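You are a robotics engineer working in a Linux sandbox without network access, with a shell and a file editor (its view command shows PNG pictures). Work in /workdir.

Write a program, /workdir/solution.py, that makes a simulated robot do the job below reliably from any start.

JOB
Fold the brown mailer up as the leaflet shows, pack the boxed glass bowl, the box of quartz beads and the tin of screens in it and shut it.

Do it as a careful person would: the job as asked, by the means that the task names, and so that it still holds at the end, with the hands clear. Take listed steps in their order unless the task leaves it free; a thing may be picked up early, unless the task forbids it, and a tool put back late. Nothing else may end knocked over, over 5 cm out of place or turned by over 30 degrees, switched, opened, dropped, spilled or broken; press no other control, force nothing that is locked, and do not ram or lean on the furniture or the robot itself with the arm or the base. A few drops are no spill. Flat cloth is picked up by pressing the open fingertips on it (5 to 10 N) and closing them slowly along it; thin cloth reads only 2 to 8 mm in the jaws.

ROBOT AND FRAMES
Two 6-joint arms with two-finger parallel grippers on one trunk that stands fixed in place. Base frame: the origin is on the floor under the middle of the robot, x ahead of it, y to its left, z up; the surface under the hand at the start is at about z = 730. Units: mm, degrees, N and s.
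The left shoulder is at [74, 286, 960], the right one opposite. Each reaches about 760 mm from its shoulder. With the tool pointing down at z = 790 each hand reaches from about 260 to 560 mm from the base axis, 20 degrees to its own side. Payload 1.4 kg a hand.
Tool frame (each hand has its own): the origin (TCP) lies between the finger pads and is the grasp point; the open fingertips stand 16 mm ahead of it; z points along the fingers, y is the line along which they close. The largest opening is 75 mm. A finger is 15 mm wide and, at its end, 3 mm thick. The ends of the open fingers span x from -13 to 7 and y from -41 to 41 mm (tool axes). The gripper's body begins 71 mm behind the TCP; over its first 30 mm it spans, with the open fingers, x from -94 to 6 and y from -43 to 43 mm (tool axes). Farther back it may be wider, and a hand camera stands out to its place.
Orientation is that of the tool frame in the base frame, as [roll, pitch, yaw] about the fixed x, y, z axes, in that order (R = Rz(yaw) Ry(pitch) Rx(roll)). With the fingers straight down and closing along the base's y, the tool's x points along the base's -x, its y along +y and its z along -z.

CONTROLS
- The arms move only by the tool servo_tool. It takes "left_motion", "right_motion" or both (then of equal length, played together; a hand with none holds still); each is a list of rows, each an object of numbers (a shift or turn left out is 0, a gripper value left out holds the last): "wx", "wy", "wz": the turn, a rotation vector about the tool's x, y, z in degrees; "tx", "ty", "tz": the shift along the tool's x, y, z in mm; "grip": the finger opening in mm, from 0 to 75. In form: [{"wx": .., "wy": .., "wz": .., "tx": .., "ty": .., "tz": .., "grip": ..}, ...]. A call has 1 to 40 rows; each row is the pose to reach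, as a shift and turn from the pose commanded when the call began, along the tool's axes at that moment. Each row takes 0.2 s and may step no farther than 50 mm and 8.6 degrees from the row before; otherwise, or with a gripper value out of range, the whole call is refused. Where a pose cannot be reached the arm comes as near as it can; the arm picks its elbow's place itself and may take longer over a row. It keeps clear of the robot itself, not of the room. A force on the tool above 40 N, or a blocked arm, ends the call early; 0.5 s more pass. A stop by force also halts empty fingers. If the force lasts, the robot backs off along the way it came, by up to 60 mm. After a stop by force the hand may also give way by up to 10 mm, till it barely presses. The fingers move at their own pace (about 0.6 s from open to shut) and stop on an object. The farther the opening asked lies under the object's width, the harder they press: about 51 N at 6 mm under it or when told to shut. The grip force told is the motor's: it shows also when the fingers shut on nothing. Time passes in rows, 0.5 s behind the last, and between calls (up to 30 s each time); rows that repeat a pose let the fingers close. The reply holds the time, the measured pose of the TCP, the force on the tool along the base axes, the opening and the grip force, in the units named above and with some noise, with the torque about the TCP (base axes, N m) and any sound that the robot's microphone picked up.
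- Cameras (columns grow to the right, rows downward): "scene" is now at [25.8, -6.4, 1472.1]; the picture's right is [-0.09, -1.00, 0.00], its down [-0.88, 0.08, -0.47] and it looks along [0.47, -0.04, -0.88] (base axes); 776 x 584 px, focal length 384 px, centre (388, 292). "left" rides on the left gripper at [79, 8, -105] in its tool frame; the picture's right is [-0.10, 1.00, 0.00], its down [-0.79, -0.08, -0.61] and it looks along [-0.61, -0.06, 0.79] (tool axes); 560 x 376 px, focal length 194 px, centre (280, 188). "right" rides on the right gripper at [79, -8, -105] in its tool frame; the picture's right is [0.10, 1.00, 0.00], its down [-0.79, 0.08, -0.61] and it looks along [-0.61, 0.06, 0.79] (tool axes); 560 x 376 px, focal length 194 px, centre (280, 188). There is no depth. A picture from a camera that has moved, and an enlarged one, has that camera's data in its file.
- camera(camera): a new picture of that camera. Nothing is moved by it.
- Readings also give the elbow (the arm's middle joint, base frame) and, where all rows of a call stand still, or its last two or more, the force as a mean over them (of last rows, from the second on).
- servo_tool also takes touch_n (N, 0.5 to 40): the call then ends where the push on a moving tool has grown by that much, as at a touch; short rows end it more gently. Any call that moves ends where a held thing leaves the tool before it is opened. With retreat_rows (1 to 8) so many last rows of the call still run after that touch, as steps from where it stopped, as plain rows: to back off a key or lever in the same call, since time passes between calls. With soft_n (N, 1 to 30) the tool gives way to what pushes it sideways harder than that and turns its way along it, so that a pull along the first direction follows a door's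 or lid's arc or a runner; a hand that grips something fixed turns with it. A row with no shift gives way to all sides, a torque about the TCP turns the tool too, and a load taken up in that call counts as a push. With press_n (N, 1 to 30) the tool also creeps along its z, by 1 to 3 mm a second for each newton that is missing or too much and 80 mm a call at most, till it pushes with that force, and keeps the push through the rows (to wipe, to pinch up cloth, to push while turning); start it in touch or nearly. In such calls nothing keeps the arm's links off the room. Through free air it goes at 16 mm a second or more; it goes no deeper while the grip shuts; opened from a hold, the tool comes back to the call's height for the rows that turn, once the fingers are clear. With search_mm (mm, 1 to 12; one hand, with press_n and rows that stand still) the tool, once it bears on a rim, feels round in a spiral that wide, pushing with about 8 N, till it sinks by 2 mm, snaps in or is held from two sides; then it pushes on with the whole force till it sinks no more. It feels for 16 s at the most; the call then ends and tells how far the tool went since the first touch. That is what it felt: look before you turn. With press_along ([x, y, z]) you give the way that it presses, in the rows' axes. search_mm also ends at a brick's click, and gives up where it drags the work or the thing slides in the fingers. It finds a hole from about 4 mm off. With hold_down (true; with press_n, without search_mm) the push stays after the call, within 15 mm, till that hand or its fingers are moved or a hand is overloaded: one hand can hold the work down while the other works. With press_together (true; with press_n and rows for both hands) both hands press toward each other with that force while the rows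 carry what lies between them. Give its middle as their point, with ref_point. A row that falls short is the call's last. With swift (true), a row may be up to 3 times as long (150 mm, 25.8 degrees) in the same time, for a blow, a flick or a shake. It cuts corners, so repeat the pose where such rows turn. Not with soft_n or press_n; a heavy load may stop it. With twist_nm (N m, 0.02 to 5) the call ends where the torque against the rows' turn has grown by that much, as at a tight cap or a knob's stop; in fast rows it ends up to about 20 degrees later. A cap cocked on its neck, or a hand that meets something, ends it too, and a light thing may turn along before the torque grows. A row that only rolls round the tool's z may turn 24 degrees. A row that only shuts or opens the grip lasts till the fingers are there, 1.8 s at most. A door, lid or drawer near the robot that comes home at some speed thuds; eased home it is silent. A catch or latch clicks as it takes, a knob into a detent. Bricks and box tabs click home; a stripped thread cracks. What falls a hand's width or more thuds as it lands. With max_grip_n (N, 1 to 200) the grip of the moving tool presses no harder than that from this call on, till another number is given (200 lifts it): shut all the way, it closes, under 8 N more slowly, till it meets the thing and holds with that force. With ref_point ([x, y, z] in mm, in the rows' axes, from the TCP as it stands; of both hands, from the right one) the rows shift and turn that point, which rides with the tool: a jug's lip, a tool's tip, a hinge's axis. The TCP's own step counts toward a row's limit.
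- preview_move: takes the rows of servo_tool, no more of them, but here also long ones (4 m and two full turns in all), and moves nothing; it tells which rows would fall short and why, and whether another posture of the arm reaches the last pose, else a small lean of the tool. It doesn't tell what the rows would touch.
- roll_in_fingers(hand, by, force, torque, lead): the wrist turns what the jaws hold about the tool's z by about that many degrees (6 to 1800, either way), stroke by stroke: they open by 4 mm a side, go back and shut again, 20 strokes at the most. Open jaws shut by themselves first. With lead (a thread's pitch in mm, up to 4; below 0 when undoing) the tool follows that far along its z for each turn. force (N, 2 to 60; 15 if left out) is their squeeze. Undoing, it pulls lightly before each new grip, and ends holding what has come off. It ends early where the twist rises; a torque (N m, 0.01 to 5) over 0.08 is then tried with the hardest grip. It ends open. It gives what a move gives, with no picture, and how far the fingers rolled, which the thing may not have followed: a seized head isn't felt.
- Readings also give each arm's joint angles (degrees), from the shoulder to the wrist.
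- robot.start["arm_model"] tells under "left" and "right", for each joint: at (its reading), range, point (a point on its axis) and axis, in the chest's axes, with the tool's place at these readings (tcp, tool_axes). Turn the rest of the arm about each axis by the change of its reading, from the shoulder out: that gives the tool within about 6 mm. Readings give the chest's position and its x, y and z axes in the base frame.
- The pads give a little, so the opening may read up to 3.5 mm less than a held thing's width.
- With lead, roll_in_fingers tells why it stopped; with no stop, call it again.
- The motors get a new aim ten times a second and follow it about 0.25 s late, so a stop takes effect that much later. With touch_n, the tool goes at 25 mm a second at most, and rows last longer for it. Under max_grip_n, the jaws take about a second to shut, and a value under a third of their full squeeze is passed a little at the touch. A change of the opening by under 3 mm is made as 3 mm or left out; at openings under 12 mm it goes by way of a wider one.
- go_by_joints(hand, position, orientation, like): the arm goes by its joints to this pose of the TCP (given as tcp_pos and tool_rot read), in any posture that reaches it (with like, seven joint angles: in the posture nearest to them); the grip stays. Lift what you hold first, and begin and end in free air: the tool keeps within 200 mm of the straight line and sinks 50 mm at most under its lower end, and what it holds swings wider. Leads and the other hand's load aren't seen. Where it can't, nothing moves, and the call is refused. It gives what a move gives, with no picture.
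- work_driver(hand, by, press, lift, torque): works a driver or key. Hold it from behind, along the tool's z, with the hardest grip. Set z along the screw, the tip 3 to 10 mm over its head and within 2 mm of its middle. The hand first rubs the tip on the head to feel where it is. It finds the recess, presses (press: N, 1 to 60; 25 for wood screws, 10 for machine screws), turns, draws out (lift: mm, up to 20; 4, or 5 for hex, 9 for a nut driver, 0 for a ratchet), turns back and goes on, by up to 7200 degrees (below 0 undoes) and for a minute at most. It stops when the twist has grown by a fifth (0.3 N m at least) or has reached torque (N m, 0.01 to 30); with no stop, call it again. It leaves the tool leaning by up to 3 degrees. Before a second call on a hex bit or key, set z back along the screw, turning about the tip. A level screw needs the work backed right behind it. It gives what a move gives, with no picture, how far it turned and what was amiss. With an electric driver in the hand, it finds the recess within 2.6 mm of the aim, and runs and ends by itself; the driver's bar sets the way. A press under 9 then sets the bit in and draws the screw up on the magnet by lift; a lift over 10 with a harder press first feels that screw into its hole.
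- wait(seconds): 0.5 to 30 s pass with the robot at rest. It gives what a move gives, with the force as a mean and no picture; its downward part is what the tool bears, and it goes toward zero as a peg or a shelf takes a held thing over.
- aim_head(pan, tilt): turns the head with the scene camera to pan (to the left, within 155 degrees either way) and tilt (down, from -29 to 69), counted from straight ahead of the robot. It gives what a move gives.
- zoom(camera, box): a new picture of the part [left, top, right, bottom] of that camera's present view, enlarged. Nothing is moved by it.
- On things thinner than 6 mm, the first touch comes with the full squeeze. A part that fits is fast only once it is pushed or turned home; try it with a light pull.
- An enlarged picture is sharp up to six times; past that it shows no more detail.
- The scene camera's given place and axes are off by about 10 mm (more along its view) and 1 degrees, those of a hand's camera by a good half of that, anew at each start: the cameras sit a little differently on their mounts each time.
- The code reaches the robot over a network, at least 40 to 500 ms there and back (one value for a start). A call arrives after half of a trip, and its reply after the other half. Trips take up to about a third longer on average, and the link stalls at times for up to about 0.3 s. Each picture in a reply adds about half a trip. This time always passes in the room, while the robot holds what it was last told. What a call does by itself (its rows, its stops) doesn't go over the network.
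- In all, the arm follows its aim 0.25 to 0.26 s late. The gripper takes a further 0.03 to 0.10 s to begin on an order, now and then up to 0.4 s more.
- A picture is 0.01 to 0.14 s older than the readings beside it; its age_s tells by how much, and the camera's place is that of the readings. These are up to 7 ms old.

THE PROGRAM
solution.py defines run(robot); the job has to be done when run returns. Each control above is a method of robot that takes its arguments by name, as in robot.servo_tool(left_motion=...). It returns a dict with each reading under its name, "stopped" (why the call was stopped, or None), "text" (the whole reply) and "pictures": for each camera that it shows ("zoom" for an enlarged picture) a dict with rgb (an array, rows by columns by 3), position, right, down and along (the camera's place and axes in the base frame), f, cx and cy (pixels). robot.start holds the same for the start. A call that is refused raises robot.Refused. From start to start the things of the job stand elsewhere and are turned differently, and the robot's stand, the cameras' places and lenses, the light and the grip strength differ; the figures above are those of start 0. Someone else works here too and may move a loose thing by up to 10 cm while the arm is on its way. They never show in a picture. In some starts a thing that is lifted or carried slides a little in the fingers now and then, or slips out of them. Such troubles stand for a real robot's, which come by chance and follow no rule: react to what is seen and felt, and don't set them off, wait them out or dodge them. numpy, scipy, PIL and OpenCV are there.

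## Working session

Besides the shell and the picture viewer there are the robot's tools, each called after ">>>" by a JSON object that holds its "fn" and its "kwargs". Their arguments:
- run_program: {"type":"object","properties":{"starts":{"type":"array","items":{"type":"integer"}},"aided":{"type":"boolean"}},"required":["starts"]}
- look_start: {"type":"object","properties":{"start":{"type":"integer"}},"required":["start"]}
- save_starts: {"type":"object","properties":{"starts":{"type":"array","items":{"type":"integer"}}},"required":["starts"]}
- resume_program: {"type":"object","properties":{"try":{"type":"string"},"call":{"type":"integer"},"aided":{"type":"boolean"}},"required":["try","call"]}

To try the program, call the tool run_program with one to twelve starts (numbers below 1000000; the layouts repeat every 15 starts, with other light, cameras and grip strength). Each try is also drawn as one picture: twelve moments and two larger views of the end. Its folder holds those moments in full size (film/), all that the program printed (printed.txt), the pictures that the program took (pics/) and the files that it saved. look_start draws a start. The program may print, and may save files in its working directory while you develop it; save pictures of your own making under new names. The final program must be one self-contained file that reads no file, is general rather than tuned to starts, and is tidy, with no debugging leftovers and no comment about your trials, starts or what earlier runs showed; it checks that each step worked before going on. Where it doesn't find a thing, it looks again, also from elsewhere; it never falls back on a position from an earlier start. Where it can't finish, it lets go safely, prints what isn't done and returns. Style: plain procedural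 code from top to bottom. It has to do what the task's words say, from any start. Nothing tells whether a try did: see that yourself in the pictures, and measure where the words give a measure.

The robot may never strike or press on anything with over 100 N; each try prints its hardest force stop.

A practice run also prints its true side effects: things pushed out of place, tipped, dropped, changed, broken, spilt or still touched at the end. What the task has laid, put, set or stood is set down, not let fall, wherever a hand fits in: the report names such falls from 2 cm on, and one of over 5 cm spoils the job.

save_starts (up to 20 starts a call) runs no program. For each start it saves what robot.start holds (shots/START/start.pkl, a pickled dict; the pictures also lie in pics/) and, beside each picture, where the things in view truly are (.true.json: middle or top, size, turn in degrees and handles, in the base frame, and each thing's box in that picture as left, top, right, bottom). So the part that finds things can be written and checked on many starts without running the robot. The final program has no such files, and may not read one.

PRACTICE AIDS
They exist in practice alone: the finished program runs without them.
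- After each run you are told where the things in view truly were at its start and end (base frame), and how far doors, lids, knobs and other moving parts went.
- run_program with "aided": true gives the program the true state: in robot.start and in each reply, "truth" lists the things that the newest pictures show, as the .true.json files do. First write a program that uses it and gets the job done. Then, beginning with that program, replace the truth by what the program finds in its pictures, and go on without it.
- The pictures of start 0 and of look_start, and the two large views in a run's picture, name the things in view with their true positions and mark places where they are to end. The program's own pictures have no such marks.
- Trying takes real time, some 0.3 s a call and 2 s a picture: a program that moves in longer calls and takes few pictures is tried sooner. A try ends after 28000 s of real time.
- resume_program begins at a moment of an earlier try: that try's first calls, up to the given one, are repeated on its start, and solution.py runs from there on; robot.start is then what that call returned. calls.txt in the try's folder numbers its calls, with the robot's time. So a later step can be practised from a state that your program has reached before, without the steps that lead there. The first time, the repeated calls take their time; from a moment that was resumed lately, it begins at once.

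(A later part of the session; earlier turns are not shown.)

```bash
cd /workdir && ls && wc -l src/*.py solution.py && cmp solution.py src/final_091.txt && echo same
```

```text
__pycache__
dev
pics
runs
shots
solution.py
src
start0
   118 src/10_base.py
   110 src/20_mailer.py
   123 src/30_arm.py
   247 src/40_motion.py
   186 src/50_survey.py
   133 src/55_calib.py
   231 src/60_look.py
   664 src/70_steps.py
   154 src/80_run.py
   125 src/90_dev.py
     1 src/95_exp.py
    88 src/dry.py
     8 src/lib.py
     9 src/lk.py
    11 src/lkall.py
     9 src/sum.py
  1964 solution.py
  4181 total
same
```

```bash
cd /workdir && cat src/70_steps.py
```

```text
# ---------------------------------------------------------------------------------------------- holds and grips

def fingertip(point, towards, tilt, camera):
    """Shut fingers with their lowest corner at a point."""
    R = lean(towards, tilt, camera)
    return pose(R, point, tip=vec(.5 - 5 * np.clip(R[2, 0] * 10, -1, 1), -2 * np.clip(R[2, 1] * 10, -1, 1), 16))


def pushing(p, *force):
    return p._replace(force=vec(*force))


def hold_down(hand, p, weight):
    travel(hand, shifted(p, (0, 0, 67)))
    go(hand, shifted(p, (0, 0, 9)), p)
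    go(hand, pushing(p, 0, 0, -weight), step=5)


def lift_off(hand, p, height=67):
    go(hand, shifted(p, (0, 0, 2)), shifted(p, (0, 0, 7)), step=6)
    go(hand, shifted(p, (0, 0, height)))


def floor_hold(hand, y):
    s = SIDE[hand]
    return fingertip((-10, s * y, CARD), s * 122, 24, s * 92)


def check_grip(hand, what):
    if jaws(hand) < .8:
        raise Trouble(f'the {hand} hand missed the {what}')


def lid_grip(back, width, hand_angle=None, tipped=np.eye(4)):
    """The left hand on the lid's left edge, with the back wall at an angle."""
    R = astride(fold({'back': hand_angle or back})['lid'], (0, 0), 40, -1, width).frame[:3, :3]
    return pose(tipped[:3, :3] @ R, put(tipped, on_panel('lid', {'back': back}, (205, 84), -CARD / 2)), width)


def take_lid(back):
    now = S.angles['back']
    back = max(back, now)
    travel('left', shifted(lid_grip(now, 50, back), (0, 70, 20)))
    go('left', lid_grip(now, 50, back))
    go('left', lid_grip(now, 30, back), lid_grip(back - 2, 20, back), *[lid_grip(back, 0)] * 3, step=8)
    check_grip('left', 'lid')
    return back


def leave_lid(back):
    go('left', *[lid_grip(back, width, max(back, 86)) for width in (0, 20, 45, 45)])
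    go('left', shifted(lid_grip(back, 45, max(back, 86)), (0, 70, 20)))


def wall_grip(hand, width, rise=0):
    """The jaws over a side wall from above."""
    return pose(lean(180, 16, 180), (-28, SIDE[hand] * 94.7, 24 + rise), width)


def tuck_grip(hand, tuck, width):
    s = SIDE[hand]
    return astride(fold({**S.angles, 'tuck': tuck})['tuck'], (279, s * 60), s * 55, -s, width)


def take_tuck(hand):
    p = tuck_grip(hand, S.angles['tuck'], 40)
    travel(hand, drawn_back(p, 62))
    go(hand, p)
    go(hand, *[p._replace(width=0)] * 3)
    check_grip(hand, 'tuck flap')


def leave_tuck(hand, tuck):
    p = tuck_grip(hand, tuck, 30)
    go(hand, p, p, p, drawn_back(p, 60))


# ---------------------------------------------------------------------------------------------- placing the mailer

FOLDING_PLACE, PACKING_PLACE = vec(405, 115, 0), vec(415, 10, 0)


def places_between(start, goal, count):
    return [on_table(*place) for place in np.linspace(start, goal, count)]


def leaflet_room(place, poses):
    """How far the mailer that lies so, and the right arm in these poses, stay from the leaflet."""
    box = on_table(*place)
    arms = [arm_balls('right', true_arm('right', joints_for('right', p, box)), p.width) for p in poses]
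    return min([leaflet_gap(mailer_dots(box, S.angles)[::9]).min()]
               + [(leaflet_gap(balls[:, :3]) - balls[:, 3]).min() for balls in arms])


def working_place(wanted, poses=(), apron=18):
    """The place nearest to the wanted one that lies short of the leaflet, with so much table before its floor."""
    def cost(place):
        overhang = apron - depth_in(S.table, [place - (61.5, 0, 0)])[0]
        return (np.linalg.norm((place - wanted) * (1, 1, 2)) + 9 * max(0, overhang)
                + 5 * max(0, 20 - leaflet_room(place, poses)))

    return min((wanted + (x, 0, yaw) for x in range(-40, 51, 5) for yaw in (0, -4, -8, -12)), key=cost)


def prising_room(place):
    """Above 0 where both hands can raise the back wall of the blank that lies so."""
    box = on_table(*place)
    pushes = [pad_push(0, 7), wing_push(6, 14), pushing(wing_push(80), *3 * WING_PUSH), wing_push(135)]
    return min(leaflet_gap(put(box, OUTLINE[::3])).min() - 12,
               depth_in(S.table, put(box, [(-28, -70, 0), (235, 120, 0)])).min() - 20,
               min(joint_room(ideal_joints('left', p, box)) for p in pushes) - 5,
               joint_room(ideal_joints('right', BLANK_HOLD, box)) - 7,
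               place[0] - 325, place[1] - 95, 2 * (place[2] + 8), 2 * (36 - place[2]))


def prising_place():
    """Where to slide the blank next; where the leaflet bars the straight way, a place part of the way there."""
    now = place_of(S.box)
    least_gap = min(12, leaflet_gap(put(S.box, OUTLINE)).min() - 3)
    places = [vec(*p) for p in itertools.product(range(340, 451, 10), range(120, 281, 15), {now[2], *range(0, 31, 6)})]
    places.sort(key=lambda p: np.linalg.norm((p - (362, 150, 8)) * (1, .5, 2)) + np.linalg.norm(p - now) / 3
                + 60 * (p[2] != now[2]))
    for wanted in (9, 5, 1, -np.inf):
        for place in places:
            if prising_room(place) > wanted and all(leaflet_gap(put(box, OUTLINE[::3])).min() > least_gap
                                                    for box in places_between(now, place, 8)):
                return place
    raise Trouble('there is no room to raise the back wall')


def slide_presses(hand, spots, width, boxes):
    """Upright fingers on those spots of the blank that the hand can follow over the table."""
    tree, found = cKDTree([(0, 0, 0)]), []
    for spot in spots:
        if depth_in(S.table, [put(box, (*spot, 0)) for box in boxes]).min() > 12 + width / 2:
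            poses = [pose(lean(0, 0, camera), (*spot, CARD), width) for camera in range(0, 360, 20)]
            for p in poses:
                joints = [ideal_joints(hand, p, box) for box in boxes]
                room = min(map(joint_room, joints))
                if room > 4 and all(spare_room(hand, q, width, tree, np.zeros((1, 4)))[2:].min() > 0 for q in joints):
                    found.append((room, p, [arm_balls(hand, true_arm(hand, q), width)[::4] for q in joints]))
    return found


def slide_blank():
    """Presses on the flat blank and slides it: with the left hand to shift it, with both hands to turn it."""
    now, goal = place_of(S.box), prising_place()
    presses, weight = None, 8
    if abs(goal[2] - now[2]) > 3:
        boxes, spots = places_between(now, goal, 3), [(-20, 130), (-20, 195), (-95, 60), (-95, 122), (93, 60)]
        pairs = [(min(np.linalg.norm((a.frame - b.frame)[:, 3]), 270) / 8 + min(room, other, 15), a, b)
                 for room, a, left in slide_presses('left', spots, 0, boxes)
                 for other, b, right in slide_presses('right', np.multiply(spots, (1, -1)), 0, boxes)[::2]
                 if np.linalg.norm((a.frame - b.frame)[:, 3]) > 170 and min(map(gap_between, left, right)) > 45]
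        presses = pairs and dict(zip(HANDS, max(pairs, key=lambda pair: pair[0])[1:]))
    if not presses:
        goal[2], weight = now[2], 12
        choices = slide_presses('left', [(20, 0), (-20, 50), (93, 30)], 75, places_between(now, goal, 3))
        if not choices:
            raise Trouble('the blank is out of reach')
        presses = {'left': max(choices, key=lambda choice: choice[0])[1]}
        park('right')
    for hand, p in presses.items():
        travel(hand, shifted(p, (0, 0, 35)))
        go(hand, shifted(p, (0, 0, 7)), pushing(p, 0, 0, -weight), step=7)
    boxes, paths = places_between(now, goal, 12), {hand: [] for hand in presses}
    for (hand, p), (box, after) in itertools.product(presses.items(), zip(boxes, boxes[1:])):
        way = after[:3, :3].T @ unit(put(after @ p.frame, TIP) - put(box @ p.frame, TIP))
        paths[hand].append(command_for(hand, pushing(p, *weight * (.85 * way - UP)), after))
    play(paths, 7)
    S.box = boxes[-1]
    for hand, p in presses.items():
        go(hand, pushing(p, 0, 0, -weight / 2), shifted(p, (0, 0, 5)), shifted(p, (0, 0, 35)), step=7)


def carry(goal, back, end_back):
    """Draws the mailer over the table by its lid."""
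    boxes = places_between(place_of(S.box), goal, 8)
    play({'left': [command_for('left', pushing(lid_grip(angle, 0), 0, 0, -1.5), box)
                   for angle, box in zip(np.linspace(back, end_back, 8), boxes)]}, 12)
    S.box = boxes[-1]


def move_mailer(goal):
    back = take_lid(76)
    carry(goal, back, back)
    leave_lid(back)


def lies_at(goal, poses):
    now = place_of(S.box)
    offset = vec(min(now[0] - goal[0], max(0, now[0] - 447)), *(now - goal)[1:])
    return np.linalg.norm(offset / (17, 24, 7)) < 1 and leaflet_room(now, poses) > 10


# ---------------------------------------------------------------------------------------------- walls and ears

WING_PUSH = vec(-.945, -.326, 0)  # square to the far edge of the lid's left wing
BLANK_HOLD = fingertip((-28, -70, CARD), -124, 52, -57)


def wing_push(back, gap=0, rise=0):
    """The left fingertips against the far edge of the lid's left wing."""
    point = on_panel('left wing', {'back': back}, (227, 115), -CARD / 2) - WING_PUSH * (2.5 + gap)
    towards = ramp(back, 35, 134, 80, 90)
    return pose(lean(towards, ramp(back, 35, 27, 135, 38), towards), point + UP * (rise - 1.5), tip=vec(7, 0, 16))


def pad_push(back, gap=0, rise=0):
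    """The pad of the open left hand's far finger against the same edge, its lowest corner first."""
    point = on_panel('left wing', {'back': back}, (230.6, 105), -CARD / 2) - WING_PUSH * (2 + gap)
    return pose(lean(97, 28, 118), point + UP * (rise - 1.5), 75, tip=vec(7, 37.5, 16))


def prise_lid(force):
    """Lifts the lid by friction on its edge. Too hard a push would crease the lid instead of the back wall."""
    go('left', pad_push(0, 7, 8), pushing(pad_push(0, 7), 0, 0, -4), step=12)
    go('left', pushing(pad_push(0), *force * WING_PUSH - 3 * UP), step=7)
    go('left', *[pushing(pad_push(a), *force * WING_PUSH) for a in range(2, 37, 2)], step=7)
    held = miss_of('left', pad_push(36)) @ WING_PUSH < 12
    if held:
        wait(3)
    go('left', pad_push(36, 0, 6), pad_push(36, 14, 6), pad_push(0, 14, 45))
    return held


def break_back_crease():
    """Leaves the lid off the table, so that a finger fits under it."""
    holds = [fingertip((20, y, CARD), -118, 45, -85) for y in (44, 15, -15, -45)]
    hold = next((p for p in holds if joint_room(ideal_joints('right', p, S.box)) > 7), BLANK_HOLD)
    hold_down('right', hold, 12)
    go('right', pushing(hold, *-2 * WING_PUSH - 12 * UP), step=6)
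    travel('left', pad_push(0, 7, 40))
    broken = any(prise_lid(force) for force in (6.2, 6.6, 7, 7.4))
    lift_off('right', hold)
    if not broken:
        raise Trouble('the finger slipped off the lid')
    S.angles['back'] = 7


def raise_back_wall():
    def push(a):
        force = WING_PUSH * ramp(a, 30, 6, 60, 3, 135, 1.3) - UP * ramp(a, 90, 0, 135, 1.3)
        return pushing(wing_push(a, 0, -15), *force)

    if S.angles['back'] < 5:
        break_back_crease()
    start = max(6, S.angles['back'] - 9)
    hold_down('right', BLANK_HOLD, 12)
    travel('left', shifted(wing_push(start, 14, -12), (10, 40, 25)))
    go('left', wing_push(start, 14, -12), step=12)
    go('left', push(start), step=5)
    go('left', *map(push, np.arange(start + 3, 135, 4)), step=10)
    wait(9)
    go('left', *[wing_push(a, 0, -15) for a in range(130, 60, -10)], shifted(wing_push(70, 5), (10, 70, 20)))
    S.angles['back'] = 80
    lift_off('right', BLANK_HOLD)


def break_front_crease():
    """Holds the front wall flat and tips the rest of the mailer over it, so that the wall then stands off the table."""
    def tipping(a):
        return lid_grip(ramp(a, 0, 84, 40, 70), 0, tipped=turn_about(vec(-61.5, 0, CARD / 2), (0, -a, 0)))

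    carry(working_place(FOLDING_PLACE, apron=50), take_lid(76), 84)
    look()
    hold = fingertip((-73, -10, CARD), -125, 45, -110)
    hold_down('right', hold, 12)
    go('left', *[pushing(tipping(a), *rotation((0, -a, 0)) @ (-1, 0, 2.5)) for a in np.linspace(3, 50, 14)], step=7)
    wait(7)
    go('left', tipping(40), tipping(32), tipping(26), step=9)
    lift_off('right', hold, 12)
    go('right', shifted(hold, (-30, -70, 72)))
    go('left', tipping(16), tipping(8), tipping(0), step=9)
    leave_lid(82)
    S.angles['front'] = 18


def raise_front_wall():
    start = S.angles['front']

    def push(a, gap=0, rise=0):
        lap = ramp(a, 20, min(20, 63 * sind(start) - 5), 90, 11)
        under_edge = on_panel('front', {'front': a}, (-124.3, -62)) + (-2.5 - gap, 0, rise - lap)
        on_face = on_panel('front', {'front': a}, (-111, -62), 1.5 + gap)
        point = under_edge + (on_face - under_edge) * ramp(a, 90, 0, 120, 1)
        return pose(lean(-118, 34, -85), point, tip=vec(7, 0, 16))

    def pressing(a):
        return pushing(push(a), ramp(a, 20, 3, 45, 4, 90, 4, 130, 3, 146, 4), 0,
                       ramp(a, 20, 1.5, 90, 0, 130, -4, 146, -12))

    hold = fingertip((7, -9, CARD), 124, 28, 150)
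    travel('right', push(start, 12, 70))
    hold_down('left', hold, 13)
    go('right', push(start, 12, 20), push(start, 12))
    go('right', *map(pressing, np.r_[np.arange(start, 130, 6), 132, 135, 138, 141, 144, 147, 150]), step=4)
    wait(11)
    go('right', *map(push, range(140, 70, -10)), push(75, 10), shifted(push(75, 10), (0, -30, 50)), step=12)
    S.angles['front'] = 85
    stand_by('right')
    lift_off('left', hold)


def ear_push(hand, wall, a, gap=0, force=0):
    """The fingertips low on the outer face of an ear that stands at an angle."""
    s, name = SIDE[hand], f'{hand} {wall} ear'
    leans = {'front': ((95, 54, 120), (92, 50, 110), (88, 45, 100)),
             'back': ((100, 53, 127), (95, 52, 100), (105, 50, 85))}
    towards, tilt, camera = [np.interp(a, (0, 65, 130), values) for values in zip(*leans[wall])]
    angles = {**S.angles, name: a}
    normal = fold(angles)[name][:3, 2]
    point = on_panel(name, angles, (75 if wall == 'back' else -74, s * ramp(a, 0, 142, 130, 136)), 3)
    return pose(lean(s * towards, tilt, s * camera), point - gap * unit(normal * (1, 1, 0)), force=normal * force)


def fold_ears(hand):
    """Pushes those ears of one side in that still stand out, well past square because they spring back."""
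    s, hold, push = SIDE[hand], floor_hold(OTHER[hand], 20), functools.partial(ear_push, hand)
    hold_down(OTHER[hand], hold, 13)
    for wall in ('front', 'back'):
        start = S.angles[f'{hand} {wall} ear']
        if start < 66:
            travel(hand, shifted(push(wall, start, 15), (0, s * 60, 50)))
            go(hand, push(wall, start, 15))
            go(hand, *[push(wall, a, 0, 2) for a in np.linspace(start, 145, 14)], step=6)
            wait(5)
            go(hand, *[push(wall, a) for a in (125, 105, 85, 65)], push(wall, 55, 7))
            go(hand, shifted(push(wall, 55, 7), (0, s * 70, 50)))
            S.angles[f'{hand} {wall} ear'] = 80
    lift_off(OTHER[hand], hold)


# ---------------------------------------------------------------------------------------------- side walls

def break_side_crease(hand):
    """Holds one side wall flat and tips the mailer over it by its front wall."""
    s, other, front = SIDE[hand], OTHER[hand], S.angles['front']

    def grip(a, wall, width):
        tipped = turn_about(vec(0, s * 98, CARD / 2), (-s * a, 0, 0))
        point = on_panel('front', {'front': wall}, (-102, -s * 55), -CARD / 2)
        return pose(tipped[:3, :3] @ lean(-s * 90, 44, -s * 90), put(tipped, point), width)

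    hold, clear = fingertip((-10, s * 128, CARD), s * 92, 52, s * 160), shifted(grip(0, front, 36), (0, -s * 40, 50))
    hold_down(hand, hold, 11)
    travel(other, clear)
    go(other, grip(0, front, 36))
    go(other, grip(0, front + 3, 20), *[grip(0, 85, 0)] * 3)
    check_grip(other, 'front wall')
    go(other, *[pushing(grip(a, 85, 0), *rotation((-s * a, 0, 0)) @ (0, s, 1.5)) for a in range(3, 37, 3)], step=7)
    wait(5)
    go(other, *[grip(a, 85, 0) for a in (30, 22, 16)], step=9)
    lift_off(hand, hold, 22)
    go(hand, shifted(hold, (0, s * 60, 82)))
    go(other, grip(8, 85, 0), grip(0, 85, 0), grip(0, front + 3, 20), *[grip(0, front, 36)] * 2, step=9)
    go(other, clear)
    S.angles[f'{hand} outer'] = 16


def side_angles(hand, outer, roll):
    return {f'{hand} outer': outer, f'{hand} top': roll / 2, f'{hand} inner': roll / 2}


def roll_of(hand):
    return S.angles[f'{hand} top'] + S.angles[f'{hand} inner']


def roll_side_wall(hand):
    """Raises the outer wall with one finger and rolls the inner wall over the ears, opening the jaws around both."""
    s, start, rolled = SIDE[hand], S.angles[f'{hand} outer'], roll_of(hand)

    def push(outer, roll, along, width=0, off=3, force=0):
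        angles, total = side_angles(hand, outer, roll), outer + roll
        R = lean(s * ramp(total, 20, 90, 90, 125, 150, 155, 200, 180), ramp(total, 15, 45, 90, 27, 150, 19, 200, 16),
                 s * ramp(total, 0, 150, 90, 180))
        point = on_panel(f'{hand} inner', angles, (ramp(total, 30, -10, 80, -28), s * (168.3 + along)), off)
        return pose(R, point, width, fold(angles)[f'{hand} inner'][:3, 2] * force,
                    vec(0, np.sign(-s * R[1, 1]) * width / 2, 16))

    if rolled < 30:
        travel(hand, push(start + 20, 0, 100))
        go(hand, push(start, 0, 82, 0, 12), push(start, 0, 50, 0, 12), step=12)
        go(hand, *[push(a, 0, ramp(a, 20, 50, 60, 25), 0, 3, 1.5) for a in np.linspace(start, 86, 11)],
           push(86, 8, 45, 10, 4, 1.5), step=6)
        rolled = 10
    else:
        travel(hand, push(start, rolled, 45, 70, 40))
        go(hand, push(start, rolled, 45, 70, 6), push(91, rolled, 45, 70, 4), step=8)
    go(hand, *[push(91, roll, 45, ramp(roll, 10, 10, 55, 70), ramp(roll, 0, 4, 90, 1), 3)
               for roll in np.arange(rolled, 121, 10)],
       *[push(90, roll, 45, ramp(roll, 120, 70, 140, 45, 155, 32), 0) for roll in (130, 140, 148, 155)], step=5)


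def seat_side_wall(hand):
    """Squeezes the double wall flat and presses it down, so that its tabs go into the slots."""
    for _ in range(4):
        go(hand, *[wall_grip(hand, 26, 6)] * 2, *[wall_grip(hand, 0, 8)] * 6, step=5, max_grip_n=200)
        if jaws(hand) < 10.5:
            break
    go(hand, *[wall_grip(hand, 0, 8)] * 5, max_grip_n=6)
    go(hand, *[wall_grip(hand, 0, rise) for rise in (6, 4, 2, 0, -2, -2)])
    go(hand, *[wall_grip(hand, 30, 2)] * 4, max_grip_n=200)
    go(hand, shifted(wall_grip(hand, 30), (-15, 0, 70)))
    S.angles.update(side_angles(hand, 89.5, 180))


def press_side_wall(hand):
    p = pose(lean(180, 15, SIDE[hand] * 100), (-15, SIDE[hand] * 93, 66))
    travel(hand, shifted(p, (-10, 0, 25)))
    go(hand, shifted(p, (0, 0, 6)), step=12)
    go(hand, pushing(p, 0, 0, -8), pushing(p, 0, 0, -20), pushing(p, 0, 0, -20), step=3)
    go(hand, p, shifted(p, (-20, 0, 34)), step=15)


def close_right_side():
    """The left hand keeps the back wall upright and the mailer down meanwhile."""
    hold = floor_hold('right', 10)
    hold_down('right', hold, 13)
    take_lid(88)
    go('left', pushing(lid_grip(93, 0), 0, 0, -6), step=6)
    S.angles['back'] = 90
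    lift_off('right', hold, 17)
    go('right', shifted(hold, (-25, -60, 127)))
    roll_side_wall('right')
    seat_side_wall('right')
    press_side_wall('right')
    leave_lid(90)


def close_left_side():
    """The right hand holds the mailer by its finished side meanwhile."""
    above = shifted(wall_grip('right', 30), (-15, 0, 70))
    travel('right', above)
    go('right', wall_grip('right', 30, 4))
    go('right', *[wall_grip('right', 0, 4)] * 3)
    go('right', pushing(wall_grip('right', 0, 4), 0, 0, -8), step=5)
    roll_side_wall('left')
    seat_side_wall('left')
    go('right', *[wall_grip('right', 30, 4)] * 4, above)
    stand_by('right')
    press_side_wall('left')


# ---------------------------------------------------------------------------------------------- packing

Grip = namedtuple('Grip', 'turn tilt size')  # turn: of the hand's lean from the item's length; size: between the jaws


def item_pose(place, grip, height, width):
    """The right hand over an item's place, `height` above where it takes it from the table."""
    x, y, yaw = place_of(inverse(S.box) @ on_table(*place))
    return pose(lean(yaw + grip.turn, grip.tilt, yaw + grip.turn), (x, y, 13 + height), width, tip=vec(0, 0, 8))


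def opening_for(grip):
    return min(75, grip.size + 26)


def room_at_item(place, grip, tree):
    p = item_pose(place, grip, 0, opening_for(grip))
    joints = [ideal_joints('right', shifted(p, (0, 0, rise)), S.box) for rise in (0, 60)]
    room = spare_room('right', joints[0], p.width, tree, present_balls('left')) + (12, 40, 12, 0, 0, 0)
    return min(*room, *[joint_room(q) - 4 for q in joints], (p.width - grip.size) / 2)


def best_grip(name):
    item, tree = ITEMS[name], obstacle_tree(name)
    turns = range(0, 360, 30 if item.length == item.width else 90)
    grips = [Grip(turn, tilt, item.length if turn % 180 else item.width) for turn in turns for tilt in (22, 30, 40, 50)]
    return max(grips, key=lambda grip: (min(room_at_item(S.items[name], grip, tree), 9) - grip.tilt / 4
                                        - 9 * (grip.size > item.width)))


def in_mailer(name):
    corners = put(inverse(S.box) @ on_table(*S.items[name]), np.insert(item_outline(name), 2, 0, axis=1))
    return (np.abs(corners[:, :2]) < (63, 91)).all()


def apart(name, a, b):
    """How far an item's ends lie apart between two of its places."""
    item = ITEMS[name]
    return np.linalg.norm((a - b)[:2]) + abs(sind(a[2] - b[2])) * (item.length - item.width) * 3


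def hover_over(name):
    """Brings the right hand over an item and has a last look from there, in case the item has been moved."""
    place, confirmed = find_item(name), False
    for _ in range(4):
        grip = best_grip(name)
        travel('right', item_pose(place, grip, 80 if in_mailer(name) else 55, opening_for(grip)))
        seen = item_in(hand_view('right'), name, place)
        if seen is not None and apart(name, seen, place) < (26 if confirmed else 13):
            return vec(*(.7 * seen + .3 * place)[:2], place[2]), grip
        if confirmed:
            return place, grip
        stand_by('right')
        before, place = place, find_item(name)
        confirmed = apart(name, before, place) < 4
    raise Trouble(f'the {name} is not where it was seen')


def pick_up(name):
    place, grip = hover_over(name)
    low = CARD * in_mailer(name)
    rim = item_pose(place, grip, low + ITEMS[name].height - 13, opening_for(grip))
    go('right', shifted(rim, (0, 0, 14)), rim, rim, step=12)
    if miss_of('right', rim)[2] > 4.5:
        raise Trouble(f'the fingers came down on the {name}')
    go('right', item_pose(place, grip, low, opening_for(grip)), step=6)
    go('right', *[item_pose(place, grip, low, 0)] * 2, max_grip_n=25)
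    if jaws('right') < 10:
        raise Trouble(f'the right hand missed the {name}')
    S.carried = name
    go('right', item_pose(place, grip, 85 if low else 28, 0), step=12)
    return grip


def check_carried():
    if jaws('right') < 10:
        name, S.carried = S.carried, None
        S.items[name] = vec(*(S.box @ tool_now('right'))[:2, 3], 0)
        raise Trouble(f'the {name} slipped out')


def put_down(place, grip, floor, height):
    """Carries the held item over a place at `height`, and sets it down on a floor that high."""
    check_carried()
    travel('right', item_pose(place, grip, height, 0))
    check_carried()
    go('right', item_pose(place, grip, floor + 12, 0), item_pose(place, grip, floor + 1, 0), step=9)
    go('right', item_pose(place, grip, floor - 1, 0))
    check_carried()
    width = min(75, jaws('right') + 9)
    go('right', *[item_pose(place, grip, floor, width)] * 3, max_grip_n=200)
    S.items[S.carried], S.carried = place, None
    go('right', item_pose(place, grip, floor + 26, width), item_pose(place, grip, max(height, 55), width), step=14)


def in_the_way(place):
    """Whether an item there would meet the mailer or the right hand during the folding."""
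    return place[1] > FOLDING_PLACE[1] - 355


def set_aside(name, grip):
    """Sets the held item down to the right, turned so that it can be taken by its long sides."""
    tree, towards = obstacle_tree(name), 255 if grip.size > ITEMS[name].width else 180
    spots = [vec(x, y, towards - grip.turn) for x in range(260, 561, 15) for y in range(-500, -150, 10)]
    spots = [spot for spot in spots if not in_the_way(spot + (0, 12, 0)) and depth_in(S.table, [spot])[0] > 42
             and leaflet_gap([(*spot[:2], TABLE)])[0] > 55]
    if not spots:
        put_down(S.items[name], grip, 0, 28)
        raise Trouble(f'there is no room to set the {name} aside')

    def cost(spot):
        nearest = min([np.linalg.norm((spot - place)[:2]) for other, place in S.items.items() if other != name] + [110])
        return np.linalg.norm((spot - S.items[name])[:2]) / 4 + abs(spot[0] - 390) / 4 - 3 * nearest

    spots = sorted(spots, key=cost)[:40]
    put_down(max(spots, key=lambda spot: min(room_at_item(spot, grip, tree), 5)), grip, 0, 28)


def pack(name):
    """The tin goes in the middle and the boxes to its sides, with their length from front to back."""
    grip = pick_up(name)
    if grip.size > ITEMS[name].width:
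        set_aside(name, grip)
        stand_by('right')
        grip = pick_up(name)
    put_down(place_of(S.box @ rigid(rotation((0, 0, 180 - grip.turn)), (-5, ITEMS[name].berth, 0))), grip, CARD, 88)


def packed(name, lenient=True):
    """Whether an item lies in the mailer, and unless lenient so that it leaves room for the others."""
    y = put(inverse(S.box), (*find_item(name)[:2], TABLE))[1]
    return in_mailer(name) and (lenient or abs(y - ITEMS[name].berth) < (15 if ITEMS[name].berth else 7))


# ---------------------------------------------------------------------------------------------- the lid

def fold_wing(hand):
    """Twists a wing past square, then slides the open jaws over wing and lid to fold it nearly flat."""
    s, name = SIDE[hand], f'{hand} wing'

    def grip(a, width=0):
        return astride(fold({**S.angles, name: a})[name], (200, s * 116), s * 45, s, width)

    def pinch(y, width, behind):
        return astride(fold(S.angles)['lid'], (189, s * y), s * 68, s, width, off=width / 2 - behind - CARD / 2)

    take_tuck(OTHER[hand])
    start = S.angles[name]
    if start < 58:
        travel(hand, drawn_back(grip(start, 40), 62))
        go(hand, grip(start, 40))
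        go(hand, *[grip(start)] * 3)
        check_grip(hand, 'wing')
        go(hand, *map(grip, np.linspace(start, 120, 13)[1:]))
        wait(4)
        go(hand, *map(grip, (108, 95, 82, 70)), *[grip(70, 24)] * 3, drawn_back(grip(70, 24), 65))
        S.angles[name] = 70
    travel(hand, pinch(135, 52, 9))
    go(hand, pinch(105, 52, 9))
    go(hand, *[pushing(pinch(*stop), 0, -s * 3, 0)
               for stop in ((85, 48, 8), (72, 41, 6), (62, 33, 4), (50, 27, 2), (37, 27, 2))], step=5)
    wait(10)
    go(hand, pinch(40, 36, 3), pinch(46, 48, 5), pinch(54, 60, 7), *[pinch(62, 75, 9)] * 2, step=8)
    go(hand, pinch(135, 75, 9), step=15)
    S.angles[name] = 90
    leave_tuck(OTHER[hand], S.angles['tuck'])


def fold_tuck():
    def steady(width):
        return pose(lean(180, 42, 180), (-18, -94.7, 42), width)

    take_tuck('left')
    travel('right', shifted(steady(30), (-50, 0, 60)))
    go('right', steady(30))
    go('right', *[steady(0)] * 3, pushing(steady(0), 0, 0, -5))
    go('left', *[pushing(tuck_grip('left', a, 0), 2, 0, 0) for a in np.linspace(S.angles['tuck'], 84, 15)[1:]])
    wait(9)
    go('left', *[tuck_grip('left', a, 0) for a in (75, 65, 55)])
    leave_tuck('left', 55)
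    S.angles['tuck'] = 48
    go('right', *[steady(30)] * 3, shifted(steady(30), (-50, 0, 60)))


def shut_lid():
    """Pinches lid and tuck flap to a V, leads the flap in behind the front wall and presses the lid home."""
    lid, tuck = S.angles['lid'], S.angles['tuck']

    def jaw_line(roll):
        return vec(cosd(roll), 0, -sind(roll))

    def pinch(lid, tuck, wider=0):
        angles, roll = {**S.angles, 'lid': lid, 'tuck': tuck}, ramp(lid, 30, 0, 72, -30)
        on_tuck, on_lid = on_panel('tuck', angles, (284, 20)), on_panel('lid', angles, (204, 20))
        normal = fold(angles)['lid'][:3, 2]
        width = min(75, (on_lid - on_tuck) @ normal / (jaw_line(roll) @ normal) + wider)
        R = rotation((0, roll, 0)) @ lean(90, ramp(lid, 10, 30, 55, 12), 90)
        return pose(R, on_tuck + jaw_line(roll) * width / 2, width, tip=vec(4, 0, 16))

    def press(lid, roll, width, force=4):
        R = rotation((0, roll, 0)) @ lean(90, 12, 90)
        return pose(R, on_panel('lid', {**S.angles, 'lid': lid}, (196, 20)), width, -force * UP,
                    vec(4, 0, 16) + R.T @ jaw_line(roll) * width / 2)

    travel('left', shifted(pinch(lid, tuck, 16), (0, 0, 30)))
    go('left', shifted(pinch(lid, tuck, 12), (0, 0, 3)), step=8)
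    stops = [(lid, a) for a in np.linspace(tuck, 112, 10)[1:]]
    stops += [(a, ramp(a, 45, 112, 58, 114)) for a in np.linspace(lid, 72, 18)[1:]]
    go('left', *[pushing(pinch(a, b, ramp(b, 50, 12, 110, 0)), 0, 0, ramp(a, 24, -5, 45, -3))
                 for a, b in stops], step=5)
    S.angles.update(lid=40, tuck=70)
    if miss_of('left', pinch(72, 114))[2] > 14:
        raise Trouble('the lid does not go down')
    go('left', *[press(72 + 4 * t, 20 * t - 30, ramp(t, 0, pinch(72, 114).width, 1, 75)) for t in np.linspace(0, 1, 9)],
       press(80, -3, 75), press(85, 5, 75), press(90, 5, 75), press(91, 5, 75, 10), step=4)
    wait(14)
    go('left', press(90, 5, 75, 0), shifted(press(90, 5, 75), (0, 0, 70)))
    S.angles.update(lid=90, tuck=90)
```

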